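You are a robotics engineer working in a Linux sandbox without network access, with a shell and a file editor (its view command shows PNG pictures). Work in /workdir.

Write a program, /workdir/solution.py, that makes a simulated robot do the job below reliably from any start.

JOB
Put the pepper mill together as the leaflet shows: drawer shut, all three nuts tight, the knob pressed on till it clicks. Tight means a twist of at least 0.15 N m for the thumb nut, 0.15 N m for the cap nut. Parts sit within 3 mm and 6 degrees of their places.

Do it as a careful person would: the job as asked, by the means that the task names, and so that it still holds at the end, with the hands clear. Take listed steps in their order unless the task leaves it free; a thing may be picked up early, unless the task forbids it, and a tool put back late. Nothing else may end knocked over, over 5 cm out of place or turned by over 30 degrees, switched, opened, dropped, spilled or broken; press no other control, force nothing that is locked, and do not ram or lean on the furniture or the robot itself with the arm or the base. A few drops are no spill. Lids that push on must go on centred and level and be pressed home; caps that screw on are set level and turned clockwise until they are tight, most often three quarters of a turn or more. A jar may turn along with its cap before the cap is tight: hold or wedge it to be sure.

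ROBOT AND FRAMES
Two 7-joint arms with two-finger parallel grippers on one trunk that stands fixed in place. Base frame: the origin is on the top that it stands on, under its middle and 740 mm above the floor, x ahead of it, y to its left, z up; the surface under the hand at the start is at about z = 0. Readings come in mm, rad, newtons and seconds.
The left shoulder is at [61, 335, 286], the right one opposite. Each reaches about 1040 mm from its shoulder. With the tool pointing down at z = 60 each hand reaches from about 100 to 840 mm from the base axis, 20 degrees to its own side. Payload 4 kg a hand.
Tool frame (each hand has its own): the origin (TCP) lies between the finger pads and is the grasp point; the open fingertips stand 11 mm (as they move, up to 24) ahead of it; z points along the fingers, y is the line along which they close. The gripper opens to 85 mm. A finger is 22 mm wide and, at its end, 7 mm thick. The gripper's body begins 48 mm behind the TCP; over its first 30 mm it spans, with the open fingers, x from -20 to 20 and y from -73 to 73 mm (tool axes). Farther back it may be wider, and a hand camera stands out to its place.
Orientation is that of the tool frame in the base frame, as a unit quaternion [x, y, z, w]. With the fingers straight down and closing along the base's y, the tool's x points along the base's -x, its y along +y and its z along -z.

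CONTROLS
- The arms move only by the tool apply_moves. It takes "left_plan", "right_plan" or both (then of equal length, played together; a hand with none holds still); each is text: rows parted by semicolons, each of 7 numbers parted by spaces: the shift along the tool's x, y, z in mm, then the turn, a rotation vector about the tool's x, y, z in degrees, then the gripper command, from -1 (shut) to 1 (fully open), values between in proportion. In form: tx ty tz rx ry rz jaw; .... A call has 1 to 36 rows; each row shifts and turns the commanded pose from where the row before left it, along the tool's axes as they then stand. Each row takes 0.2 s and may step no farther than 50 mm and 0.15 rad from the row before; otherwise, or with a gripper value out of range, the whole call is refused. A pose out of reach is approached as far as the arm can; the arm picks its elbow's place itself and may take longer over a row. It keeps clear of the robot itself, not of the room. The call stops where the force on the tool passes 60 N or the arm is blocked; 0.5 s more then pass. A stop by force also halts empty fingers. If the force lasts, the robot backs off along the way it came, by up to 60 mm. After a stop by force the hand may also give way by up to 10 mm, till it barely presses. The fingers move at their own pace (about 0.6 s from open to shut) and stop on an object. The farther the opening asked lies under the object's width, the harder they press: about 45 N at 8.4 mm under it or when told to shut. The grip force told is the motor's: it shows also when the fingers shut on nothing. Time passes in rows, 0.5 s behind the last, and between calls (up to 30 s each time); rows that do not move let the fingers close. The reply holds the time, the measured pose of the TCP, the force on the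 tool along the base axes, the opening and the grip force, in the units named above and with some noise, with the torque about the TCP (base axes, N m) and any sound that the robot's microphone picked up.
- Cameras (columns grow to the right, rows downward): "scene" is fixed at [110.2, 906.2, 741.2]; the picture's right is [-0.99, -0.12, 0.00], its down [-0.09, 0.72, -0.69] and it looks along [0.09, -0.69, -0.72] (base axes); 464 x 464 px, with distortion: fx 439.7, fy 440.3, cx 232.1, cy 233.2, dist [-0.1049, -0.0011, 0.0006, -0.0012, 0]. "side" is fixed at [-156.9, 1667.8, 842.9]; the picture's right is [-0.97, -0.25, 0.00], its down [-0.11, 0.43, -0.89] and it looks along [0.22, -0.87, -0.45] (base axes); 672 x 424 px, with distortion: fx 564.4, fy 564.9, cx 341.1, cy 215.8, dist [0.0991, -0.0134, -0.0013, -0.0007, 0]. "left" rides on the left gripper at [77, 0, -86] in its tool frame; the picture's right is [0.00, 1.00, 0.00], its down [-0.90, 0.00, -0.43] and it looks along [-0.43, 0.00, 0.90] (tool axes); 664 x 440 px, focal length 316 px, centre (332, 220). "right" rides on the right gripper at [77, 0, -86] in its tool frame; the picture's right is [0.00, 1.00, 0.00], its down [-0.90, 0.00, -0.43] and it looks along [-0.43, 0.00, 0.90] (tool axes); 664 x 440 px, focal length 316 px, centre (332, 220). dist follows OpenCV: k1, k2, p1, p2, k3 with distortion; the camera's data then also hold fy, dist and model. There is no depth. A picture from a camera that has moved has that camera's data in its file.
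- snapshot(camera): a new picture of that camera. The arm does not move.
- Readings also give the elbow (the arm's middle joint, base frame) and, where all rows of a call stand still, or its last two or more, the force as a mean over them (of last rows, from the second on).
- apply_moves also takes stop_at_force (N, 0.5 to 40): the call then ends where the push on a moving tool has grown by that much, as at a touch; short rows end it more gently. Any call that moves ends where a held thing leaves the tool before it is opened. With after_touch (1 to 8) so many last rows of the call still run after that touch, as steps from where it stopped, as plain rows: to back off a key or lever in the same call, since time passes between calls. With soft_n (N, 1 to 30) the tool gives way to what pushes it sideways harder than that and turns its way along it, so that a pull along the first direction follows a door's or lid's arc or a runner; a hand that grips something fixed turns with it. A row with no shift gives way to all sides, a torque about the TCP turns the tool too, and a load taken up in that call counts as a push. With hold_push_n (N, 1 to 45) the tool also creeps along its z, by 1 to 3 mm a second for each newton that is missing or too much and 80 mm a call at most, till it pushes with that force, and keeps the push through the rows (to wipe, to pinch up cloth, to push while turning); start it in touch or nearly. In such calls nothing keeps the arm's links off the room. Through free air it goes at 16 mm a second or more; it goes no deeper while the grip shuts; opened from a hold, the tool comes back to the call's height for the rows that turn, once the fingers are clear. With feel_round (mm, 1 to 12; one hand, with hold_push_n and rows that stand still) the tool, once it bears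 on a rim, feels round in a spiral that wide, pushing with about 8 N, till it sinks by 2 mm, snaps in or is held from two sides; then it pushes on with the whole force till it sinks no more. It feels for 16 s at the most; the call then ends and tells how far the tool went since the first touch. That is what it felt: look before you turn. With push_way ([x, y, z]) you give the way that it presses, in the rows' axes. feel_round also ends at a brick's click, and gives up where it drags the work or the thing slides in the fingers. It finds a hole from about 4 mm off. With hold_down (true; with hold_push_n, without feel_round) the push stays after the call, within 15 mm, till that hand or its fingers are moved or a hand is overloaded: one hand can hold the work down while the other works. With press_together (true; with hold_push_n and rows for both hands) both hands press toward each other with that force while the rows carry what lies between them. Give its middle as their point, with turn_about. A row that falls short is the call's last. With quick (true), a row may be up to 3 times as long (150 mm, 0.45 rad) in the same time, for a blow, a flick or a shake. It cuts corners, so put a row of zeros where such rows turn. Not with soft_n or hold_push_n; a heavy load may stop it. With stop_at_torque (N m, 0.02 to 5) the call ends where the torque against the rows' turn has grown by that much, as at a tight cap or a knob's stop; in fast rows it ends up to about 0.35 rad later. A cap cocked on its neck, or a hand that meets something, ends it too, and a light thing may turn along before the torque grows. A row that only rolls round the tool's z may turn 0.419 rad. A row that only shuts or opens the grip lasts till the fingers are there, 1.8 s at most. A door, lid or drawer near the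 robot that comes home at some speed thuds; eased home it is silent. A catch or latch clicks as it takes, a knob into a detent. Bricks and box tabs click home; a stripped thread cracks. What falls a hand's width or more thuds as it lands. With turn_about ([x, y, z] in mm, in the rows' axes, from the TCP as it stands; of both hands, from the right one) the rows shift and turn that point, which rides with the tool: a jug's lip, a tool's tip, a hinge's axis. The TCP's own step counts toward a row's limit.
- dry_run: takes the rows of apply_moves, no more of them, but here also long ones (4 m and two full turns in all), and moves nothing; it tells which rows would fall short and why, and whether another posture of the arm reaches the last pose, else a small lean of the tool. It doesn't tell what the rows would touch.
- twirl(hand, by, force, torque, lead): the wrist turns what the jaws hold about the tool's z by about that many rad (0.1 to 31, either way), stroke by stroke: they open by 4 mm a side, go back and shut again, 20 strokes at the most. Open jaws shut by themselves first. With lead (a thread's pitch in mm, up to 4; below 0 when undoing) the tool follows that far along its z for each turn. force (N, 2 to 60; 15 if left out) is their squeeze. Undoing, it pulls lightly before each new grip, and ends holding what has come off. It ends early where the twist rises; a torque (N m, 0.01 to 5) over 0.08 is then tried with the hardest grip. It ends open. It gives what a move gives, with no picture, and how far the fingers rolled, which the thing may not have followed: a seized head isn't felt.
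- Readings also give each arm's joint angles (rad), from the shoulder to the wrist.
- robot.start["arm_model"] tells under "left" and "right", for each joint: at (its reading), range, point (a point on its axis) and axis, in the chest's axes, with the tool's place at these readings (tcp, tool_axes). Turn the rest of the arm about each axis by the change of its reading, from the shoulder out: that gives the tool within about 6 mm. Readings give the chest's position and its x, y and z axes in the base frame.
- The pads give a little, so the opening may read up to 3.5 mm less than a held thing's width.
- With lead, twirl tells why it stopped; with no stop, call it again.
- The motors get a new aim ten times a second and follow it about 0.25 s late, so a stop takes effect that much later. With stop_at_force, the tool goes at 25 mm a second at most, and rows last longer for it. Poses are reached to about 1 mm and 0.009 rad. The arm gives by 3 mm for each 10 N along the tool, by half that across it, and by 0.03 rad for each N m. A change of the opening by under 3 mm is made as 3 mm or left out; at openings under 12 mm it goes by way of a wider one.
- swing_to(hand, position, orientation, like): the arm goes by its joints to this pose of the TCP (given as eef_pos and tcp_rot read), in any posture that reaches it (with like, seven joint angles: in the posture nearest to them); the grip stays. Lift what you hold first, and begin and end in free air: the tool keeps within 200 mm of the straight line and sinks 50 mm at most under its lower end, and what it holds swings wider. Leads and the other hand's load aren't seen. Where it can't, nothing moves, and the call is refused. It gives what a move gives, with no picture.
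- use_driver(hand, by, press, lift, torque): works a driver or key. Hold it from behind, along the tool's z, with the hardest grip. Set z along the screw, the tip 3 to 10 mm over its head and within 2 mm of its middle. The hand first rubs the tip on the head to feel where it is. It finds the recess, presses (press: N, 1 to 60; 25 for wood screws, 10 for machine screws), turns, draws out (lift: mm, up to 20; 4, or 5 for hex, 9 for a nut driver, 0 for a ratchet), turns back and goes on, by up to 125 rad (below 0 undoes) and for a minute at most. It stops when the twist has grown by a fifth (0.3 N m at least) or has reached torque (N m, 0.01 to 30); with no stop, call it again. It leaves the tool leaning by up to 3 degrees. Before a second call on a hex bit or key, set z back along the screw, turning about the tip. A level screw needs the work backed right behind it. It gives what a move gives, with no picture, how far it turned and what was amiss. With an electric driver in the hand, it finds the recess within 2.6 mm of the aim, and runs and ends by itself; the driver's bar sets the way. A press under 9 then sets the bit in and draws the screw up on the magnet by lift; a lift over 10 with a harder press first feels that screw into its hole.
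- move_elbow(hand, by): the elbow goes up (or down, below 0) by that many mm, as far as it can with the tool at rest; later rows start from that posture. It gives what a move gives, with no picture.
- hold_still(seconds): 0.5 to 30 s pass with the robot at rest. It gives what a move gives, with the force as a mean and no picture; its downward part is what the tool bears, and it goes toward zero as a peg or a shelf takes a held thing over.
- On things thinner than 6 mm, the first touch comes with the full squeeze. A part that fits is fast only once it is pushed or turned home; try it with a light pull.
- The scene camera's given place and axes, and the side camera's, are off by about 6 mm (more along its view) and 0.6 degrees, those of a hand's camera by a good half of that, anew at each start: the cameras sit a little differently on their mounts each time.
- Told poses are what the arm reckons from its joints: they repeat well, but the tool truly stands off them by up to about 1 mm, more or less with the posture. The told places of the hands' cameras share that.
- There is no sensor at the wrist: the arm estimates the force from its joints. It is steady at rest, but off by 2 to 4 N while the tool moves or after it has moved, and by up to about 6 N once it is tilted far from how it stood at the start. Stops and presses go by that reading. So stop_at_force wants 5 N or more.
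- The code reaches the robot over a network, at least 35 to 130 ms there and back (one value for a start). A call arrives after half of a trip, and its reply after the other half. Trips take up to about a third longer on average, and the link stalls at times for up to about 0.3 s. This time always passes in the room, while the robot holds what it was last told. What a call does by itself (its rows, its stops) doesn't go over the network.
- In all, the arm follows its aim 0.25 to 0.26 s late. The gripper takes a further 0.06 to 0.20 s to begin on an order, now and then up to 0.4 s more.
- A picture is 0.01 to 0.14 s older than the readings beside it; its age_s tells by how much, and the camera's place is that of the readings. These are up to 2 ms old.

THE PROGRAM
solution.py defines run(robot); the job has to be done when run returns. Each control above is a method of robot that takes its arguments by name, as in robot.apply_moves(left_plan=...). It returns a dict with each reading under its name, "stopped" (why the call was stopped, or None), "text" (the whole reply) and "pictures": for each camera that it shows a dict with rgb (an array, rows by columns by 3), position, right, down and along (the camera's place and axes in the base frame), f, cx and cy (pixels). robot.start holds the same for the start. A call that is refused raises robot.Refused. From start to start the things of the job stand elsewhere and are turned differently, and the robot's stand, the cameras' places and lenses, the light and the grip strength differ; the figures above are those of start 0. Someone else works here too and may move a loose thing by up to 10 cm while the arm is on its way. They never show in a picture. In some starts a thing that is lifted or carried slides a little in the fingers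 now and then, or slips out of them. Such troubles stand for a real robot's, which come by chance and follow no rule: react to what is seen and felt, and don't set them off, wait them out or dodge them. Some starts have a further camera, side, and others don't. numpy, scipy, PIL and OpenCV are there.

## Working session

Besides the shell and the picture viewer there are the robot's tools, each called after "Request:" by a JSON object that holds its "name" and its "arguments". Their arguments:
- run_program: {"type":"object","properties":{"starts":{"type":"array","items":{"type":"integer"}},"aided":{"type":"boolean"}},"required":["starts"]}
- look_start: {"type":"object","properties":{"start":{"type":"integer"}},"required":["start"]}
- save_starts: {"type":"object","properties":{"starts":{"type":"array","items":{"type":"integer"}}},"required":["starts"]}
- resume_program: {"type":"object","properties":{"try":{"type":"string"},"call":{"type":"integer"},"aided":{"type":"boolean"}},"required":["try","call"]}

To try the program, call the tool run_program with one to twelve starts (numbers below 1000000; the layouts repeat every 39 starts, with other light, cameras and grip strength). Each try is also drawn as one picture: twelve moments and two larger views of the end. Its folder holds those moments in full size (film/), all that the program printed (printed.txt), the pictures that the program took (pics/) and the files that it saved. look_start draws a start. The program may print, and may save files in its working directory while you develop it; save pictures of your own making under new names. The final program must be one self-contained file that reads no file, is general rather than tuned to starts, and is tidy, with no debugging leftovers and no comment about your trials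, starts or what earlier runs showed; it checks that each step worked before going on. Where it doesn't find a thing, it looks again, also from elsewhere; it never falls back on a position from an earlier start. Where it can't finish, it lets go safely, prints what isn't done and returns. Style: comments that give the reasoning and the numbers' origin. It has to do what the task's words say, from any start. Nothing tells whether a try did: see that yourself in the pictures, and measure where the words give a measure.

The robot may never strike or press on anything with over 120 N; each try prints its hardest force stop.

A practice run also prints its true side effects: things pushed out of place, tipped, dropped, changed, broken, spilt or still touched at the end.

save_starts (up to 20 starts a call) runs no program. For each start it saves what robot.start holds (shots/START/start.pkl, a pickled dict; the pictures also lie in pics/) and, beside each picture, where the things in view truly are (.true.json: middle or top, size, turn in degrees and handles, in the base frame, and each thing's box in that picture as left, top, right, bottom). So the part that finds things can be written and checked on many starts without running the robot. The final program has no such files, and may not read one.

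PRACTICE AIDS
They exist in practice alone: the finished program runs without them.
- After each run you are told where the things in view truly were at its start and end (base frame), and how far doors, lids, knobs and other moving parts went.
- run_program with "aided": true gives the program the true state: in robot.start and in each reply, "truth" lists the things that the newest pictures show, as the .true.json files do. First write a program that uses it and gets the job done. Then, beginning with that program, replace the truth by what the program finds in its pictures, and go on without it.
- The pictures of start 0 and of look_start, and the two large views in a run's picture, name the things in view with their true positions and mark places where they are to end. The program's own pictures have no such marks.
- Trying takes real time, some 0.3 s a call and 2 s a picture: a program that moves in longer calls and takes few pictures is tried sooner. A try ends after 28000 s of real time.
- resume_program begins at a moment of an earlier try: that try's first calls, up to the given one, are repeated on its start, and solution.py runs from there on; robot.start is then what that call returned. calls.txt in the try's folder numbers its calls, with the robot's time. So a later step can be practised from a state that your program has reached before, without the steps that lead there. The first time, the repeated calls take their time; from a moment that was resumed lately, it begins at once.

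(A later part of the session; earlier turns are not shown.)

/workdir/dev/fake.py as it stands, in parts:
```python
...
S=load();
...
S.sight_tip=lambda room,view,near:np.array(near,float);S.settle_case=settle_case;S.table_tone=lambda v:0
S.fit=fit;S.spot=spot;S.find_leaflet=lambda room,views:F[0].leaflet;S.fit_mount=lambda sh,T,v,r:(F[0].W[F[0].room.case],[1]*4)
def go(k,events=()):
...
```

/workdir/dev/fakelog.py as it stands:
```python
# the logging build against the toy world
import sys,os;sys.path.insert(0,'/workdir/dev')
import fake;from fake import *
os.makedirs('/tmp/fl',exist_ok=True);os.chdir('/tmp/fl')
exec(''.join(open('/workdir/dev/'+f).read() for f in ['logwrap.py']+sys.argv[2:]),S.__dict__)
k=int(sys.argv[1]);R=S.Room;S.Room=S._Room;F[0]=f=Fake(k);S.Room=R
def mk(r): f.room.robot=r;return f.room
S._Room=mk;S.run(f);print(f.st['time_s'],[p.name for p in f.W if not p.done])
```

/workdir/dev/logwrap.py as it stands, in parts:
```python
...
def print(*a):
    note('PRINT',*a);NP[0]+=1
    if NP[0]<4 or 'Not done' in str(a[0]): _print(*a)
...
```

```bash
cd /workdir && cat src/50_spot.py src/70_handle.py
```

```text
# ----------------------------------------------------------------------------
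# Telling the things in a picture
# ----------------------------------------------------------------------------

def tones(view):
    """For each pixel the logs of red over green, of green over blue, and of green."""
    red, green, blue = np.moveaxis(np.log(cv2.GaussianBlur(view.smooth, (0, 0), 0.7) + 6), -1, 0)
    return np.stack([red - green, green - blue, green], -1)


def table_tone(view):
    """Of the large bright stretches under a hand that is high up, the table is the warmest."""
    below = slice(FRAME[1] // 2, None)  # the picture's upper half may be all wall
    seen = tones(view)[below][view.blind[below] == 0]
    seen = seen[seen[:, 2] > np.percentile(seen[:, 2], 85) - 0.7]
    warmth = seen[:, 0] + seen[:, 1]
    levels = np.arange(-0.3, 0.9, 0.01)
    counts = ndimage.gaussian_filter1d(np.histogram(warmth, levels)[0].astype(float), 2)
    peaks = (counts == ndimage.maximum_filter1d(counts, 13)) & (counts > 0.25 * counts.max())
    return np.median(seen[np.abs(warmth - levels[:-1][peaks][-1]) < 0.07], 0)


def colours(view, table):
    """Which pixels may be of each colour. Taken against the table's, they hold under any light and cast."""
    own = tones(view)
    red, yellow, bright = np.moveaxis(own - table, -1, 0)
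    # Darkness counts against the middle value of the 80 mm around, which follows the arms' wide shadows.
    width = int(np.clip(40 * FOCAL / view.camera[2, 3], 15, 100)) * 2 + 1
    dark = np.log(cv2.medianBlur(np.ascontiguousarray(view.rgb[..., 1]), width) + 6.0) - own[..., 2]
    # Grey lies at red -0.12 and yellow -0.22. Steel mirrors the table: it is a little darker, or it shines grey.
    plain, grey = (red < 0.055) & (red > -0.2) & (yellow < 0.12), -red - yellow
    wood, brass = (red > 0.075) & (red - yellow < 0.38) & (yellow < 2.3 * red), (yellow > 0.2) & (yellow > 2.3 * red)
    return {"table": (np.abs(red) < 0.075) & (np.abs(yellow) < 0.12), "paper": (grey > 0.16) & (bright > -0.5),
            "wood": wood, "brass": brass, "warm": wood | brass, "print": dark > 0.25,
            "red": (red > 0.22) & (red - yellow > 0.38), "blue": (red < -0.15) & (yellow < -0.3),
            "black": plain & (dark > 0.2) & (dark + 1.5 * grey > 0.65),
            "steel": plain & (dark + 1.5 * grey < 1.2) & ((dark > 0.15) | (grey > 0.12))}


def find_leaflet(room, views):
    """Where a sheet of its size has print on it, a white margin, and the table before and beside its foot."""
    def sheet(ys, ups):  # mm across it, and up its slope
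        return np.array([(up * run[0], y, up * run[1]) for y in ys for up in ups])

    run, half, length = unit(LEAFLET_TOP), LEAFLET_HALF, norm(LEAFLET_TOP)
    across, low = np.linspace(15 - half, half - 15, 8), (20, 50, 80, 110)
    within = np.r_[sheet(across, [12]), sheet((12 - half, half - 12), low)]
    beside = np.r_[block([-14], across, [0]), sheet((-14 - half, half + 14), low)]
    printed = sheet(np.linspace(30 - half, half - 30, 4), (30, length / 2, length - 30))
    places = block(np.arange(100, 800, 14), np.arange(-560, 561, 14), [0])
    yaws = np.arange(-72, 73, 4)
    scores = np.zeros((len(yaws), len(places)))
    for view in views:
        found = {name: mask.astype(np.float32) for name, mask in colours(view, room.tables[view.hand]).items()}
        paper, table = (cv2.blur(found[name], (9, 9)) for name in ("paper", "table"))
        ink = np.minimum(cv2.blur(found["print"], (41, 41)) * 12, 1) * (cv2.blur(found["paper"], (41, 41)) > 0.3)
        for points, image in ((within, paper - 0.5), (beside, table - 0.5), (printed, 1.5 * ink - 0.75)):
            image = np.pad((image * (view.blind == 0))[1:-1, 1:-1], 1)  # what doesn't show counts neither way
            for score, yaw in zip(scores, yaws):
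                pixels = view.pixels(places[:, None] + carry(turn(Z, yaw), points))
                col, row = np.clip(pixels, 0, FRAME - 1).astype(int).T
                score += image[row, col].sum(0)
    k, place = np.unravel_index(scores.argmax(), scores.shape)
    board = Piece([(0, -1), (0.01, -1), (0.01, 1), (0, 1)], length / 2, half,
                  turn(Y, -heading(run)) @ shift(length / 2))
    T, _ = fit(Shape([board], 8), standing(*places[place, :2], yaws[k]), views, (15, 15, 0, 0, 0, 4), (14, 10, 8))
    return T if scores.max() > 22 else None  # one picture that shows all of it can give 25


def off_centre(room, points):
    """The work is laid out on an oval of table before the leaflet; how far out points lie, its rim being 1."""
    return norm((carry(inv(room.leaflet), points)[..., :2] + (200, 0)) / (330, 560))


def bodies_on(room, part, T):
    """The shapes that are fitted on a part, and their poses if it stands in that pose."""
    return [(p.shape, T @ p.seat) for p in room.fitted() if part is room.case]


def on_table(part, T):
    """The pose raised or lowered till the part's lowest point is on the table."""
    return shift(z=-carry(T, part.shape.hull)[:, 2].min()) @ T


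def likest(part, T, like):
    """Of the poses that look the same as T, that nearest to another. The case's four sides look much alike."""
    off, period = yaw_of(inv(T) @ like), 90 if part.name == "case" else part.symmetry
    return T @ turn(Z, off - wrap(off, period) if period else off)


class Scan:
    """A picture sorted by colour, in which the robot, the leaflet and the parts already told are blanked out."""
    SIZE, RADIUS, SLIDE = 64, 22, 14  # pixels of a stencil, of the part in it, and by which it is slid about

    def __init__(self, room, view):
        self.room, self.view = room, copy.copy(view)
        self.colours = colours(view, room.tables[view.hand])
        eye = view.camera[:3, 3]
        ends = view.on_level(np.moveaxis(np.mgrid[4:FRAME[1]:8, 4:FRAME[0]:8][::-1], 0, -1), 0)
        way = ends[:, :, None] + (eye - ends)[:, :, None] * np.linspace(0.01, 0.9, 20)[:, None]
        other = next(hand for hand in room.hands if hand.name != view.hand)
        gaps = np.minimum(room.from_furniture(way),
                          from_balls(way, *other.arm.balls(other.joints[None], other.carried())))
        hidden = (gaps.min(-1) < 1) | (norm(ends - eye) > 700) | (off_centre(room, ends) > 1.45)
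        self.view.blind = view.blind | cv2.resize(hidden.astype(np.uint8), tuple(FRAME))
        for hand in room.hands:
            if hand.load:
                self.cover(hand.load, hand.tool @ hand.held)

    def cover(self, part, T):
        mask = np.zeros_like(self.view.blind)
        for shape, place in [(part.shape, T), *bodies_on(self.room, part, T)]:
            paint(mask, shape.slabs, inv(self.view.camera) @ place)
        self.view.blind |= cv2.dilate(mask, np.ones((5, 5), np.uint8))

    def stencil(self, part, T):
        """A part's silhouette and a band round it, and a function that cuts the same piece from a picture."""
        M = inv(self.view.camera) @ T
        middle = project(carry(M, part.shape.bulk))
        zoom = self.RADIUS / np.abs(project(carry(M, part.shape.hull)) - middle).max()
        corner = middle - self.SIZE / 2 / zoom

        def cut(image, rim=0):
            warp = np.c_[np.eye(2) * zoom, rim - corner * zoom]
            return cv2.warpAffine(image, warp, (self.SIZE + 2 * rim,) * 2)

        inside = paint(np.zeros((self.SIZE, self.SIZE), np.uint8), part.shape.slabs, M, corner, zoom)
        band = cv2.dilate(inside, cv2.getStructuringElement(cv2.MORPH_ELLIPSE, (11, 11))) - inside
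        inside = cv2.erode(inside, np.ones((2, 2), np.uint8))
        return inside / np.float32(max(inside.sum(), 1)), band / np.float32(max(band.sum(), 1)), cut, zoom

    def blobs(self, part):
        """Pixels at which there is a patch of a part's colour and about its size, with table near by."""
        def blurred(name, mm):
            small = cv2.resize((self.colours[name] & (self.view.blind == 0)).astype(np.float32), None, fx=0.25,
                               fy=0.25, interpolation=cv2.INTER_AREA)
            return cv2.GaussianBlur(small, (0, 0), mm * FOCAL / self.view.camera[2, 3] / 4)

        size = 0.42 * norm(part.shape.high - part.shape.middle) if part.symmetry else 0.6 * part.shape.high[0]
        patch = blurred(part.colour, size) - 0.7 * blurred(part.colour, 2 * size)
        peaks = (patch == ndimage.maximum_filter(patch, 5)) & (patch > 0.07) & (blurred("table", 2 * size) > 0.12)
        return (np.argwhere(peaks)[np.argsort(-patch[peaks])][:, ::-1] * 4 + 1.5)[:3 if part.symmetry else 8]

    def guesses(self, part, rest):
        """The few poses in which a part's silhouette, slid and turned about those patches, covers its colour best."""
        view, bulk, found = self.view, part.shape.bulk, []
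        image = ((self.colours[part.colour] - 0.5) * (view.blind == 0)).astype(np.float32)
        lying = on_table(part, turn(rest.axis, rest.tipped) @ pose(-bulk))
        level = carry(lying, bulk)[2]
        period = (180 if part is self.room.case else part.symmetry) if rest.tipped % 180 == 0 else 360
        for pixel, yaw in itertools.product(self.blobs(part), range(0, period or 1, 10 if part.shape.radius > 40 else 20)):
            inside, band, cut, zoom = self.stencil(part, standing(*view.on_level(pixel, level)[:2], yaw) @ lying)
            match = cv2.matchTemplate(cut(image, self.SLIDE), inside - band, cv2.TM_CCORR)
            _, score, _, at = cv2.minMaxLoc(match)
            place = view.on_level(pixel + (np.array(at) - self.SLIDE) / zoom, level)
            found.append((score, yaw, place))
        kept = []
        for score, yaw, place in sorted(found, key=lambda f: -f[0]):
            if score > max(0.25, kept[0][0] - 0.2 if kept else 0) and all(
                    abs(wrap(yaw - y, period or 360)) > 35 or norm(place - p) > part.shape.radius / 2 for _, y, p in kept):
                kept.append((score, yaw, place))
        return [standing(*place[:2], yaw) @ lying for _, yaw, place in kept[:5]]

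    def judge(self, part, T):
        """Fits a guess to the edges and scores it: up to 1 each for edges and colour, if it has table round it."""
        view = self.view
        turns = part.symmetry or 20 < lean(T) < 175
        reach = np.clip(0.12 * part.shape.radius * FOCAL / norm(view.camera[:3, 3] - T[:3, 3]), 3, 14)
        T, edges = fit(part.shape, T, [view], (6, 6, 0, 0, 0, 6 * bool(turns)), np.geomspace(reach, 2, 4).round(),
                       bodies_on(self.room, part, T))
        inside, band, cut, _ = self.stencil(part, T)
        shown = cut(1 - view.blind)
        own, table = (cut(self.colours[name].astype(np.uint8)) * shown for name in (part.colour, "table"))
        seen, around = (inside * shown).sum(), (band * shown).sum()
        if seen < 0.75 or around < 0.5 or (band * table).sum() < 0.5 * around:
            return 0.0, T
        return edges + min(((inside * own).sum() / seen - (band * own).sum() / around) / part.fill, 1), T

    def find(self, part):
        """The best score of a part anywhere in the picture, and its pose there."""
        rests = part.rests if part.unsure else [UPRIGHT if part.pose is None else part.rest_in(part.pose)]
        guesses = [T for rest in rests for T in self.guesses(part, rest)]
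        return best([self.judge(part, T) for T in guesses + [part.pose] * part.found] or [(0.0, None)])


def best(scored):
    return max(scored, key=lambda entry: entry[0])


def spot(room, view):
    """Notes where the loose parts show in a picture; returns them. One that doesn't show may just be hidden."""
    scan, eye, shown = Scan(room, view), view.camera[:3, 3], []
    loose = [p for p in room.parts.values() if p.seat is None and all(hand.load is not p for hand in room.hands)]

    def note(part, T):
        far = norm(eye - T[:3, 3])
        if not part.found or far < part.seen_from + 30 or norm((T - part.pose)[:3, 3]) > 2 + far / 40:
            room.set_pose(part, T if part.pose is None else likest(part, T, part.pose))
            part.found, part.seen_from = True, far
        scan.cover(part, T)
        shown.append(part)

    # Large parts go first, and those plainly in their places before the others: what they cover can't be mistaken.
    loose.sort(key=lambda p: (-p.shape.radius, p.found))
    for part in loose:
        score, T = scan.judge(part, part.pose) if part.found else (0, None)
        if score > 1.8:
            note(part, T)
    for part in [p for p in loose if p not in shown]:
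        score, T = scan.find(part)
        # Corners of other things score up to 1.5. Nobody moves a thing by more than 100 mm, so a sighting
        # farther off than that counts only if it is the closer one.
        if score > 1.52 and (not part.found or norm((T - part.pose)[:3, 3]) < 120
                             or norm(eye - T[:3, 3]) < part.seen_from):
            note(part, T)
        elif part.found:
            scan.cover(part, part.pose)
    return shown


# ----------------------------------------------------------------------------
# Taking parts up and putting them down
# ----------------------------------------------------------------------------

FAR, NEAR = 100.0, 40.0  # mm back along the fingers from which a part is looked at before it is gripped
SPARE = 16.0             # the fingers come down this much wider than the part

Grasp = namedtuple("Grasp", "tool width")  # the tool's pose in the part's frame


def fitting_grasps(part):
    """The grips from straight above with which a part can be put into the mill."""
    point, width, across = part.holds[0]
    yaws = np.arange(0, 360, 15) if across is None else heading(across) + np.array([-90, 90])
    if part.name == "drawer":  # with the camera over it, the drawer would hide the case
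        yaws = yaws[:1]
    return [Grasp(tool_down((*point[:2], part.tips), yaw) @ shift(z=-tip_ahead(width)), width) for yaw in yaws]


def any_grasps(part):
    """All grips with level pads on a part as it stands or lies, each with the tool's tilt."""
    small = part.shape.radius < 20  # about as long as wide, so that even lying it can be gripped from any side
    for point, width, across in part.holds:
        line = np.cross(Z, part.pose[:3, 2]) if across is None else part.pose[:3, :3] @ across
        if abs(line[2]) > 0.3:
            continue
        for yaw in heading(line) + np.arange(-90, 270, 15 if small or norm(line) < 0.3 else 180):
            upright = tool_down(carry(part.pose, point), yaw)
            if small:
                span = carry(inv(upright) @ part.pose, part.shape.hull)[:, 1]
                upright, width = upright @ shift(y=(span.min() + span.max()) / 2), round(np.ptp(span))
            # Off the pads' middle, the fingers keep clear of the table or of something close by.
            for tilt, (aside, deep) in itertools.product((0, 15, -15, 30, -30, -40, 45, 60, 70),
                                                         ((0, 5), (0, 2.5), (7, 5), (7, 1.5), (-6, 2.5))):
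                tool = upright @ turn(Y, tilt) @ shift(np.copysign(1, tilt) * aside, 0, deep - tip_ahead(width))
                yield Grasp(inv(part.pose) @ tool, width), tilt


def reach_in(hand, part, tools, width, but=()):
    """What each pose of the fingers round a part costs, in seconds; endless where they can't get in."""
    balls = gripper_balls(min(width + SPARE, 85))
    rated = [hand.rate(np.array(tools) @ shift(z=-back), balls, [part, *but]) for back in (0, 20, NEAR)]
    Q, gaps = rated[-1][0], np.min([gaps for _, gaps in rated], 0)
    # A tight fit between neighbours, and a wrist wound far round, are worth some seconds to avoid.
    return np.where(gaps > part.margin, hand.effort(Q) + np.abs(Q[:, 6]) + 0.5 * np.maximum(15 - gaps, 0), np.inf)


def fits_round(part, grasp):
    """Whether the part itself leaves room for the open fingers on their way in, and for the hand behind them."""
    points, tip = carry(inv(grasp.tool), part.shape.samples[:, 0]), tip_ahead(grasp.width)
    aside, out, back = np.abs(points[:, 0]), np.abs(points[:, 1]) - grasp.width / 2, tip - points[:, 2]
    under_fingers = (aside < 10.5) & (out > SPARE / 2 - 3) & (out < SPARE / 2 + 8) & (back > 0)
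    return not (under_fingers | (aside < 20) & (out < 35) & (back > 62) | (aside < 40) & (back > 80)).any()


def rate_grasps(hand, part, grasps):
    tools, widths = (np.array(c) for c in zip(*grasps))
    costs = np.where([fits_round(part, grasp) for grasp in grasps], hand.room.whim(len(grasps)), np.inf)
    for width in set(widths):
        same = widths == width
        costs[same] += reach_in(hand, part, part.pose @ tools[same], width)
    return costs


def take(room, hand, part, grasp):
    """Looks at a part twice on the way in, grips it and lifts it."""
    def at(back):
        return part.pose @ grasp.tool @ shift(z=-back)

    hand.back_out()
    hand.fingers(grasp.width + SPARE)
    backs = (FAR, NEAR) if hand.rate(at(FAR), hand.carried())[1][0] > 5 else (NEAR,)
    hand.go(at(backs[0]))
    for back in backs:
        planned = at(0)
        sight_loose(room, hand.look(at(back)), part)
        if norm((inv(planned) @ at(0))[:3, 3]) > 15 or lean(inv(planned) @ at(0)) > 10 \
                or abs(yaw_of(inv(planned) @ at(0))) > 20 or np.isinf(rate_grasps(hand, part, [grasp])[0]):
            raise Trouble(f"the {part.name} or a neighbour of it has been moved")
    hand.line(at(NEAR - 5))
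    hand.way_out = at(NEAR)[:3, 3]
    try:
        hand.reach(at(0), f"the {part.name}")
        hand.fingers(0)
        if not -4.5 < hand.opening - grasp.width < 2:
            hand.fingers(grasp.width + SPARE)
            part.found = False
            raise Trouble(f"the fingers did not close on the {part.name} as they should")
    except Trouble:
        part.unsure, part.margin = True, min(part.margin + 2, 5)
        raise
    hand.load, hand.gripped, part.margin = part, hand.opening, 0.5
    # The pads have centred the part between them; along the other two axes it is where it stood.
    off = (inv(hand.tool) @ at(0))[:3, 3]
    hand.held = shift(off[0], 0, off[2]) @ inv(grasp.tool)
    hand.back_out()


def let_go(hand, spare=SPARE):
    part, hand.load = hand.load, None
    part.pose = hand.tool @ hand.held
    hand.fingers(hand.gripped + spare)


def put_down(room, hand, T):
    """Sets the load on the table in that pose, by touch."""
    part = hand.load
    hand.go(T @ inv(hand.held) @ shift(z=-NEAR))
    sight_load(hand, hand.look())
    hand.line(shift(z=10) @ T @ inv(hand.held), 10)
    hand.line(shift(z=-2) @ T @ inv(hand.held), 1.5, stop_at_force=6)
    let_go(hand)
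    room.set_pose(part, T)
    hand.back_out()
    part.unsure = lean(hand.tool @ turn(X, 180)) > 25 or lean(T) > 20  # so it may have tipped or rolled
    part.unsure |= sight_loose(room, hand.look(), part) < 0.75
    locate(room)


def from_table_edge(room, points):
    """How far within the stretch of table that is proven by what stands or stood on it."""
    room.proven += [p.pose[:2, 3] for p in room.resting()]
    feet = [(0, 0)] + [hand.arm.shoulder[:2] for hand in room.hands]
    ends = carry(room.leaflet, [(0, LEAFLET_HALF, 0), (0, -LEAFLET_HALF, 0)])[:, :2]
    hull = cv2.convexHull(np.r_[room.proven + feet, ends].astype(np.float32))
    return np.array([cv2.pointPolygonTest(hull, (float(x), float(y)), True) for x, y, _ in points])


# In the case's frame: its foot, and the lane before it in which the drawer and the fingers on its knob come in.
FOOT = np.array([-62, -62, -99]), np.array([62, 62, 999])
LANE = np.array([-49, -196, -99]), np.array([49, -62, 999])


def elbow_room(room, part, points):
    """Free mm round points where a part might be set down, the mill's own place kept free too."""
    gaps = [from_part(points, p) - 15 * (p is room.case) for p in room.resting([part])]
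    if room.berth is not None:
        local = carry(inv(room.berth), points)
        gaps += [from_box(local, *FOOT) - 30] + [from_box(local, *LANE)] * (part.name != "drawer")
    return np.min(gaps + [room.from_furniture(points) - 10], 0)


def free_places(room, part, attitude, near, takers):
    """Poses on the table, leaning as the attitude does, from which the part can be taken again; and their costs.

    takers: the pairs of a hand and a grip that it is meant for; without a grip, easy reach is enough.
    """
    attitude = on_table(part, pose(axes=attitude[:3, :3]) @ pose(-part.shape.middle))
    grid = block(np.arange(50, 700, 25), np.arange(-600, 601, 25), [5])
    least = (part.shape.high - part.shape.middle)[:2].min()
    grid = grid[(elbow_room(room, part, grid) > least + 18) & (from_table_edge(room, grid) > least - 15)]
    poses = np.reshape([standing(x, y, yaw) @ attitude for x, y, _ in grid for yaw in range(0, 360, 30)], (-1, 4, 4))
    corners = block(*np.linspace(part.shape.low, part.shape.high, 3).T)
    gaps = elbow_room(room, part, corners @ poses[:, :3, :3].transpose(0, 2, 1) + poses[:, None, :3, 3]).min(1)
    costs = norm(poses[:, :2, 3] - near[:2]) / 50 + 0.15 * np.maximum(50 - gaps, 0) + room.whim(len(poses))
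    easy = {hand: np.abs(norm(poses[:, :2, 3] - hand.arm.shoulder[:2]) - 490) < 190 for hand, _ in takers}
    order = [k for k in np.argsort(costs) if gaps[k] > 18 and any(near_enough[k] for near_enough in easy.values())]
    poses, costs = poses[order[:1200]], costs[order[:1200]]
    if len(poses) and takers[0][1] is not None:
        costs += np.min([reach_in(hand, part, poses @ grasp.tool, grasp.width) for hand, grasp in takers], 0) / 2
    return poses[np.isfinite(costs)], costs[np.isfinite(costs)]


def place_for(hand, part, grasp, poses, costs):
    """The best of these poses to which the hand can bring the part in that grip, if any."""
    costs = costs + reach_in(hand, part, poses @ grasp.tool, grasp.width)
    return poses[costs.argmin()] if np.isfinite(costs).any() else None


def ranked_grasps(room, part):
    """Hand, grip and tilt for each way to take a part that is open, the best first."""
    grasps, tilts = zip(*any_grasps(part))
    costs = np.array([rate_grasps(hand, part, grasps) for hand in room.hands]) + np.abs(tilts) / 6
    order = zip(*np.unravel_index(np.argsort(costs, None, kind="stable"), costs.shape))
    return [(room.hands[h], grasps[k], tilts[k]) for h, k in order if np.isfinite(costs[h, k])]


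def restage(room, part, takers=(), neighbours=True):
    """Moves a part to a free place where the takers can get at it; one that lies is turned up on the way."""
    rest = part.rest_in(part.pose)
    if rest is not UPRIGHT or not takers:
        takers = [(hand, None) for hand in dict(takers) or room.hands]
    # Where it lies too cramped for a grip that turns it up, it is first moved as it lies.
    backs = sorted({rest.back, 0}, reverse=True)
    for back, (hand, grasp, tilt) in itertools.product(backs, ranked_grasps(room, part)):
        for after in {tilt + back, tilt - back}:
            attitude = tool_down((0, 0, 0), 0, after) @ inv(grasp.tool)
            if -45 < after < 78 and abs(lean(attitude) - rest.tipped + back) < 6:
                T = place_for(hand, part, grasp, *free_places(room, part, attitude, part.pose[:3, 3], takers))
                if T is not None:
                    take(room, hand, part, grasp)
                    return put_down(room, hand, T)
    loose = [p for p in room.resting([part, room.case, *room.fitted()]) if norm((p.pose - part.pose)[:3, 3]) < 180]
    if not (neighbours and loose):
        part.unsure, part.margin = True, 0.5
        raise Trouble(f"no way to move the {part.name}")
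    restage(room, loose[np.argmin([norm((p.pose - part.pose)[:3, 3]) for p in loose] + 20 * room.whim(len(loose)))],
            neighbours=False)


def unload(room, hand):
    """Sets down what a hand still holds after a miss, as it stood or lay before, to take it afresh."""
    part = hand.load
    hand.back_out()
    places = free_places(room, part, part.pose, hand.aim[:3, 3], [(hand, None)])
    T = place_for(hand, part, Grasp(inv(hand.held), hand.gripped), *places)
    put_down(room, hand, part.pose if T is None else T)


def fetch(room, part, goals):
    """Takes a part in a grip that can fit it. goals(held) gives the part's poses at the mill, one of which must do."""
    mill = [room.case, *room.fitted()]
    for _ in range(6):
        grasps = fitting_grasps(part)
        there = np.array([[reach_in(hand, part, [T @ g.tool for T in goals(inv(g.tool))], g.width, mill).min()
                           for g in grasps[:2]] * (len(grasps) // len(grasps[:2])) for hand in room.hands])
        if np.isinf(there).all():
            raise Trouble(f"no hand reaches the place of the {part.name}")
        costs = there / 4 + [rate_grasps(hand, part, grasps) for hand in room.hands]
        if lean(part.pose) < 20 and np.isfinite(costs.min()):
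            h, k = np.unravel_index(costs.argmin(), costs.shape)
            take(room, room.hands[h], part, grasps[k])
            return room.hands[h]
        restage(room, part, [(room.hands[h], grasps[k]) for h, k in np.argwhere(np.isfinite(there))
                             if part.symmetry or k % 6 == 0])
    raise Trouble(f"the {part.name} can't be got into a grip that fits it")
```

```bash
cd /workdir && cat src/60_find.py
```

```text
# ----------------------------------------------------------------------------
# Looking for things, and keeping track of them
# ----------------------------------------------------------------------------

# Places to look from: mm from the shoulder, height, and tilt of the tool.
LOOKOUTS = [(330, 420, 25), (480, 330, 15), (330, 300, 0), (600, 260, 15)]


def first_look(room):
    """Finds the leaflet, and with it the wall. Till then each arm keeps to the bearing on which it already lies."""
    bearings, views = [], []
    for hand in room.hands:
        out = (hand.tool[:3, 3] - hand.arm.shoulder)[:2]
        bearings.append(heading(out))
        hand.line(pose(hand.outward(heading(out), min(norm(out), 330), 440)[:3, 3], hand.aim[:3, :3]))
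    for inward in (0, 25):
        for hand, bearing in zip(room.hands, bearings):
            hand.travel(hand.posture(hand.outward(bearing - inward * np.sign(hand.arm.shoulder[1]), 330, 450, 40)))
            views.append(hand.look())
            room.tables[hand.name] = table_tone(views[-1])
        room.leaflet = find_leaflet(room, views)
        if room.leaflet is not None:
            for view in views:
                spot(room, view)
            return
    raise Trouble("the leaflet is not to be seen")


def sightlines(room, camera, points):
    """How well a camera sees each point of the table, from 0 to 1."""
    eye, local = camera[:3, 3], carry(inv(camera), points)
    pixels, far = project(local), norm(local)
    # Rows from 270 on hold the fingers. At 700 mm a nut is down to 10 pixels.
    seen = (local[:, 2] > 50) & ((pixels > 25) & (pixels < (FRAME[0] - 25, 270))).all(1) & (eye[2] > 0.55 * far)
    way = points[seen, None] + (eye - points[seen])[:, None] * np.linspace(0.03, 0.7, 10)[:, None]
    gaps = [room.from_furniture(way)] + [from_part(way, p) for p in room.resting() if p.shape.high[0] > 30]
    seen[seen] = np.min(gaps, 0).min(1) > 8
    return seen * np.clip((700 - far) / 300, 0, 1)


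def search(room):
    """Looks from one place after another, always where most is still unseen, till every part is found."""
    missing = [p for p in room.parts.values() if not p.found]
    if not missing:
        return
    grid = carry(room.leaflet, block(np.arange(-640, 180, 30), np.arange(-690, 691, 30), [12]))
    anywhere = 1 / (1 + off_centre(room, grid) ** 8)
    # What was moved or dropped most likely lies near where it was.
    likely = {p: anywhere / 50 + (0 if p.pose is None else 1 / (1 + (norm(grid[:, :2] - p.pose[:2, 3]) / 120) ** 4))
              for p in missing}
    lookouts = []
    for hand in room.hands:
        tools = [hand.outward(bearing, *place) for bearing in range(-140, 141, 20) for place in LOOKOUTS]
        lookouts += [(hand, T, q) for T, q, gap in zip(tools, *hand.rate(tools, gripper_balls(85))) if gap > 15]
    unseen = np.ones(len(grid))
    for looks in range(min(36, len(lookouts))):
        wanted = unseen * sum(likely[p] / likely[p].sum() for p in missing)
        sights = [sightlines(room, T @ MOUNT, grid) for _, T, _ in lookouts]
        k = np.argmax([s @ wanted / (5 + hand.effort(q)) for s, (hand, _, q) in zip(sights, lookouts)])
        hand, T, _ = lookouts.pop(k)
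        for part in missing:  # what isn't soon found standing may have been knocked over
            part.unsure |= looks >= (16 if part.pose is None else 3)
        with suppress(Trouble):
            hand.go(T)
            hand.fingers(85)
            spot(room, hand.look())
            unseen *= 1 - 0.85 * sights[k]
        missing = [p for p in missing if not p.found]
        if not missing:
            return
    raise Stuck("not found: " + ", ".join(p.name for p in missing))


def looking_from(eye, yaw, tilt):
    """The tool's pose for a camera at that place, which looks down or so many degrees toward the heading yaw."""
    tool = tool_down((0, 0, 0), yaw, tilt + 13)  # the middle of the free picture lies 13 degrees off the fingers' line
    return pose(eye - (tool @ MOUNT)[:3, 3]) @ tool


def look_aslant(room, part, bearings):
    """A close picture of a part from whichever of these bearings a hand gets to soonest."""
    point, options = carry(part.pose, part.shape.bulk), []
    for bearing, slope, facing in itertools.product(bearings, (42, 55), (-1, 1)):
        way = carry(turn(Z, bearing) @ turn(Y, -slope), X)
        eye = point + way * (170 + part.shape.radius)
        line = np.linspace(point + 10 * way, eye, 12)
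        if min(room.from_furniture(line).min(), *(from_part(line, p).min() for p in room.resting([part]))) > 8:
            options.append(looking_from(eye, bearing + 90 + 90 * facing, facing * (90 - slope)))
    costs = []
    for hand in room.hands:
        Q, gaps = hand.rate(options, gripper_balls(85))
        costs.append(np.where(gaps > 8, hand.effort(Q) + np.maximum(40 - gaps, 0) / 4 + room.whim(len(Q)), np.inf))
    if not np.isfinite(costs).any():
        raise Trouble(f"no place from which to look at the {part.name}")
    h, k = np.unravel_index(np.argmin(costs), np.shape(costs))
    room.hands[h].go(options[k])
    room.hands[h].fingers(85)
    return room.hands[h].look()


def settle_case(room):
    """The posts tell the case's sides from its ends, and the dark opening for the drawer its front from its back."""
    case = room.case
    for _ in range(3):
        view = look_aslant(room, case, yaw_of(case.pose) + np.add.outer([90, 270], [-28, -12, 12, 28]).ravel())
        others = screens(room, view, case)
        # The camera isn't calibrated yet, so the case may seem to stand some 4 mm high or low.
        share, T = best(fit(case.shape, case.pose @ turn(Z, angle), [view], (8, 8, 4, 0, 0, 4), (16, 10, 6, 3, 2),
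                            others)[::-1] for angle in range(0, 360, 90))
        if share < 0.45:
            case.found = False
            raise Trouble("the case is not where it was")
        posts = [fit(case.shape, T @ turn(Z, angle), [view], (1, 1, 1, 0, 0, 0), (4, 2), others,
                     lambda points: points[:, 2] > 72)[1] for angle in (0, 90)]
        T = T @ turn(Z, 90 * np.argmax(posts))
        _, y, z = carry(inv(T), view.camera[:3, 3])
        T = T @ turn(Z, 180 * (y > 0))
        rows = [[view.light_at(carry(T, block(xs, [-55], [level]))) for xs in (range(-30, 31, 5), (-50, -48, 48, 50))]
                for level in range(30, 43, 2)]
        dark = min(middle / rim for middle, rim in rows) < 0.75  # the opening has about half the light
        room.set_pose(case, on_table(case, T if dark else T @ turn(Z, 180)))
        if heading((abs(y) - 55, z - 25)) < 73:  # seen more steeply, it hides under the overhanging top
            return
    raise Trouble("the case's front is not to be told from its back")


def settle(room, part):
    """Tells how a fallen part lies, by trying every way on pictures from two sides."""
    views = [look_aslant(room, part, np.arange(0, 360, 30))]
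    with suppress(Trouble):
        first = heading((views[0].camera - part.pose)[:3, 3])
        views.append(look_aslant(room, part, first + np.arange(70, 291, 20)))
    place, others, tried = carry(part.pose, part.shape.bulk)[:2], screens(room, views[0], part), []
    for rest in part.rests:
        lying = on_table(part, turn(rest.axis, rest.tipped) @ pose(-part.shape.bulk))
        turns = bool(part.symmetry or rest.tipped % 180)
        for yaw in range(0, 360, 15 if part.shape.radius > 40 else 30):
            # Where turning changes nothing, the tries go round the place instead.
            start = standing(*place, yaw) @ shift(0 if turns else 4) @ lying
            tried.append(fit(part.shape, start, views, (6, 6, 0.1, 0, 0, 12 * turns), (12, 7, 4, 2), others)[::-1])
    share, part.pose = best(tried)
    if share < 0.45:
        part.found = False
        raise Trouble(f"how the {part.name} lies is not to be made out")


def locate(room):
    """Makes sure that it is known where and how every part stands."""
    search(room)
    for part in room.parts.values():
        if part.unsure and part is not room.case:
            settle(room, part)
        elif part.unsure and not room.fitted():
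            settle_case(room)
        part.unsure = False


def screens(room, view, part):
    """The shapes that may stand between a camera and a part."""
    near = [(p.shape, p.pose) for p in room.resting([part]) if norm(p.pose[:2, 3] - part.pose[:2, 3]) < 170]
    return near + [(h.load.shape, view.tool @ h.held) for h in room.hands if h.name == view.hand and h.load]


def sight_loose(room, view, part):
    """Takes a part's place on the table anew, and that of any neighbour that was moved; how well its edges fit."""
    spot(room, view)
    # Half behind the fingers, or as steel in the hand's shadow, it can be told by its edges alone.
    turns, others = part.symmetry or 20 < lean(part.pose) < 175, screens(room, view, part)
    T, share = fit(part.shape, part.pose, [view], (6, 6, 0, 0, 0, 6 * bool(turns)), (9, 5, 3, 2), others)
    if share < 0.42:
        part.found = False
        raise Trouble(f"the {part.name} is not where it was")
    room.set_pose(part, T)
    # On their heads these two have much the same outline, but then their hole shows, with a third of the light.
    if part.name in ("cap nut", "knob") and lean(T) < 20:
        T, _ = fit(part.shape, on_table(part, T @ turn(Y, 180)), [view], (6, 6, 0, 0, 0, 0), (7, 4, 2), others)
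        circle = np.array([carry(turn(Z, angle), X) for angle in range(0, 360, 30)])
        if view.light_at(carry(T, 1.3 * circle)) < 0.55 * view.light_at(carry(T, 5.5 * circle)):
            room.set_pose(part, T)
    return share


def sight_case(room, view, pivot=None):
    """Takes the case's place anew, as it slides at a light push, and that of the shaft's top, which has play.

    pivot: a place on the case about which it may have been turned clockwise.
    """
    case, shaft, before, tried = room.case, room.parts["shaft"], room.case.pose, []
    for angle in [0] if pivot is None else range(0, -270, -8):
        room.set_pose(case, before @ pivot @ turn(Z, angle) @ inv(pivot) if angle else before)
        tried.append(fit(case.shape, case.pose, [view], (5, 5, 0, 0, 0, 3), (14, 8, 5, 3, 2),
                         screens(room, view, case))[::-1])
        if tried[-1][0] > 0.75:
            break
    share, T = best(tried)
    case.found, case.seen_from = share > 0.55, 0.0
    room.set_pose(case, T if case.found else before)
    if not case.found:
        spot(room, view)
        raise Trouble("the case is not where it was")
    if shaft.seat is not None and room.parts["crank"].seat is None:
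        T, share = fit(shaft.shape, shaft.pose, [view], (0.3, 0.3, 0, 0, 0, 0), (3, 2), screens(room, view, shaft),
                       only=lambda points: points[:, 2] > SQUARE_TOP - SHAFT_FOOT + 2)
        if share > 0.6:
            room.set_seat(shaft, inv(case.pose) @ T)


def sight_load(hand, view):
    """Measures how a part sits in the fingers; whether that is as it was taken, within a little."""
    part, tool, pivot = hand.load, view.tool, shift(z=tip_ahead(hand.opening) - 6)

    def fits(moves, freedom, reaches):
        starts = [tool @ shift(x, 0, z) @ pivot @ turn(Y, angle) @ inv(pivot) @ hand.held for x, z, angle in moves]
        return best(fit(part.shape, start, [view], freedom, reaches, axes=tool[:3, :3])[::-1] for start in starts)

    # The pads centre it and keep it square to them: it can only slide and turn in their plane.
    # The drawer may sag from its knob. That is made up for, the more so if a fresh grip hasn't helped.
    sags = range(0, min(3 + 2 * hand.room.misses, 9), 2) if part.name == "drawer" else [0]
    share, T = fits([(0, 0, sag) for sag in sags], (2, 0.5, 0.2, 0.3, 0.3, 0.5), (5, 3, 2))
    angles = sorted(range(-18, 19, 3), key=abs) if part.shape.radius > 45 else (0, -12, 12)
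    moves = [(x, z, angle) for x, z in ((0, 0), (0, 4), (-4, 2), (4, 2)) for angle in angles]
    most, loose = fits(moves[:1 if share > 0.75 else None], (4, 0.5, 4, 0.3, 10, 0.5), (6, 3, 2))
    gripped = carry(inv(hand.held), pivot[:3, 3])
    moved = norm(carry(loose, gripped) - carry(T, gripped)) > 3 or lean(inv(T) @ loose) > (4.5 if part.ledges else 2.5)
    # The mill's edges behind the part can feign a slide, and would do so each time: after a miss it takes more.
    slid = moved and most > share + min(0.15 + 0.04 * hand.room.misses, 0.27)
    # To the slanting camera a slide along the fingers looks like one across; a small part is taken to within 0.9 mm.
    shifted = abs((inv(tool) @ T - hand.held)[0, 3]) > (1.2 if part.ledges else 4)
    hand.held = inv(tool) @ (loose if slid or most > share + 0.27 else T)
    return most > 0.5 and not (slid or shifted)


def sight_fitted(room, view, part, freedom, seats=None):
    """A fitted part's pose in the case's frame as the picture shows it, sought from these seats; or None."""
    def stands_out(points):  # the rest of it is sunk among the other parts, whose edges would mislead
        return points[:, 1] < -50 if part.name == "drawer" else points[:, 2] > part.tips - 2

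    starts = [room.case.pose @ seat for seat in seats or [part.seat]]
    share, T = best(fit(part.shape, start, [view], freedom, (6, 4, 3, 2), screens(room, view, part), stands_out,
                        start[:3, :3])[::-1] for start in starts)
    return inv(room.case.pose) @ T if share > 0.5 else None


def look_down(room, hand, place):
    """A picture from straight above a place on the case, in which a wrong height makes no error sideways."""
    eye, bearing = carry(room.case.pose, place) + 165 * Z, heading(room.case.pose[:3, 3] - hand.arm.shoulder)
    tools = [looking_from(eye, bearing + roll, 0) for roll in sorted(range(-135, 181, 45), key=abs)]
    hand.go(tools[np.argmax(hand.rate(tools, gripper_balls(60))[1] > 8)])
    hand.fingers(60)
    view = hand.look()
    sight_case(room, view)
    return view


def check_fitted(room, hand, view, part, freedom, seats=None):
    """As sight_fitted, but a part that doesn't show is looked for from two more places, and then counts as lost."""
    seen, here, opening = sight_fitted(room, view, part, freedom, seats), hand.aim, hand.asked
    for aside in (-60, 45):
        if seen is None:
            view = look_down(room, hand, (part.seat[0, 3], part.seat[1, 3] + aside, SHAFT_TOP + 20))
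            seen = sight_fitted(room, view, part, freedom, seats)
            hand.go(here)
            hand.fingers(opening)
    if seen is None:
        part.seat, part.found, part.unsure, part.done, part.wound = None, False, True, False, 0.0
        room.case.unsure = True
        raise Trouble(f"the {part.name} does not sit as it should")
    return seen


def crank_at(yaw):
    """The crank's pose on the case for a heading. Its weight leans the shaft that way by half the play."""
    return turn(Z, yaw) @ shift(1.3, 0, SQUARE_FOOT)


def sight_crank(room, view):
    """Takes the crank's heading on the case anew. Till the cap nut is tight, its end hangs by up to 12 degrees."""
    crank = room.parts["crank"]
    others, droops = screens(room, view, crank), (2,) if room.parts["cap nut"].done else (2, 7, 11.5)
    for angles in ((0, -5, 5), range(10, 351, 10)):
        starts = [crank_at(yaw_of(crank.seat) + angle) @ turn(Y, droop) for angle in angles for droop in droops]
        share, T = best(fit(crank.shape, room.case.pose @ start, [view], (1.5, 1.5, 1, 0.1, 0.1, 6), (12, 7, 4, 2),
                            others)[::-1] for start in starts)
        if share > 0.55:
            return room.set_seat(crank, crank_at(yaw_of(inv(room.case.pose) @ T)))
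    raise Trouble("the crank does not show")


def sight_tip(room, view, near):
    """Where the pin or the shaft's end is, within 6 mm of a place on the case: it is a grey spot in the red crank."""
    offsets = np.arange(-14, 14.1, 0.2)
    cells = block(offsets, offsets, [0]).reshape(len(offsets), -1, 3)
    red = sample(tones(view), view.pixels(carry(room.case.pose, near + cells)))[..., 0]
    greyer = ndimage.gaussian_filter(red, 18) - ndimage.gaussian_filter(red, 10)
    within = norm(cells) < 6
    return near + cells[within][greyer[within].argmax()]


def calibrate(room):
    """Finds how each camera sits on its hand: seen from all sides, the case must stay in one place."""
    case = room.case
    for hand in sorted(room.hands, key=lambda h: h.parked):
        x, y = case.pose[:2, 3]
        bearing, views = heading((x, y) - hand.arm.shoulder[:2]), []
        tools = [tool_down((x, y, z), bearing + roll) for roll, z in ((-135, 170), (-45, 220), (45, 170), (135, 220))]
        Q, gaps = hand.rate(tools, gripper_balls(85))
        if hand.calibrated or gaps.min() < 10:
            continue
        for tool in tools if hand.effort(Q[0]) < hand.effort(Q[-1]) else tools[::-1]:
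            hand.go(tool)
            hand.fingers(85)
            views.append(hand.look())
        T, shares = fit_mount(case.shape, case.pose, views, (16, 10, 6, 4, 3, 2, 2))
        if len(shares) < 4 or min(shares) < 0.6:
            room.mounts[hand.name], case.found = MOUNT.copy(), False
            raise Trouble("the case did not show in one place from all sides")
        room.set_pose(case, T)
        hand.calibrated, case.seen_from = True, 0.0
```

```bash
cd /workdir/dev && python3 - <<'E'
s=open('fake.py').read()
s=s.replace("S.fit=fit;S.spot=spot;","S.twist_borne=lambda hand:.3;S.fit=fit;S.spot=spot;")
open('fake.py','w').write(s)
s=open('t7.py').read()
print(s[:600])
E
cd /workdir && python3 dev/fakelog.py 0 t6.py; cat dev/tw.py; cat dev/sum.sh; cat src/*.py dev/logwrap.py dev/t6.py dev/t7.py > solution.py
```

```text
# practice only: tips parts over on purpose, to try the handling of fallen parts
DROPS={41:['ring burr','cap nut','shaft','thumb nut 1','hopper','crank'],42:['knob','spacer','bridge','hopper','cap nut','drawer'],
       44:['thumb nut 2','crank','knob','ring burr','shaft','spacer'],46:['hopper','shaft','cap nut','bridge','knob','thumb nut 1'],
       48:['crank','thumb nut 1','ring burr','spacer','drawer','knob'],49:['cap nut','knob','hopper','crank','thumb nut 2','ring burr']}
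def topple(room,part,state):
    if not state:
        for hand,grasp,tilt in ranked_grasps(room,part):
            i
1323.4288564752007 ['case']
import glob,re,sys
for d in sorted(glob.glob('/workdir/runs/%s_start*'%sys.argv[1])):
    out=[]
    for l in open(d+'/log.txt'):
        if '=====' in l and ('thumb' in l or 'cap' in l): out.append('||')
        m=re.match(r"\d+ \d+s twirl (.) \{'by': ([\d.]+), 'force': (\d+).*?\}\[\S+ \S+ ([\d.]+)\].*?!! (.*)",l)
        if m:
            r=re.search(r'rolled\D*([\d.]+)',m[5]);out.append('%s%s/%.0f%s'%('H' if m[3]=='60' else '',r and '%.1f'%float(r[1].rstrip('.')),float(m[2]),'T' if 'torque asked' in m[5] else 'X' if 'too hard' in m[5] else ''))
        if 'twist ' in l and '#' in l: out.append('<%s>'%l.split()[-1])
        m=re.match(r' +# case .* moved \[.*, (.*?)\] \[',l.split('] [')[0]+'] [') 
        if m and abs(float(m[1]))>4 and out: out.append('(%.0f)'%float(m[1]))
    print(d[14:].replace('_start','/'),*out)
#!/bin/bash
# sum.sh run : troubles of each start
for d in /workdir/runs/$(printf %03d $1)_start${2:-*}; do echo "== ${d##*start} $(grep -E '^[0-9]+ [0-9]+s' $d/log.txt | tail -1 | cut -d' ' -f1,2) $(grep ===== $d/log.txt | tail -1 | cut -c12-)"; awk '/^[0-9]/{n=$1} /PRINT|BAD|REFUSED|SETTLE|Error|DROP/{sub(/^ *# (PRINT )?/,""); print "  " n, $0} /heard/&&!/snap/{sub(/.*heard/,"heard"); print "  " n, substr($0,1,14)}' $d/log.txt | cut -c1-${W:-130} | head -${N:-8}; done
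```

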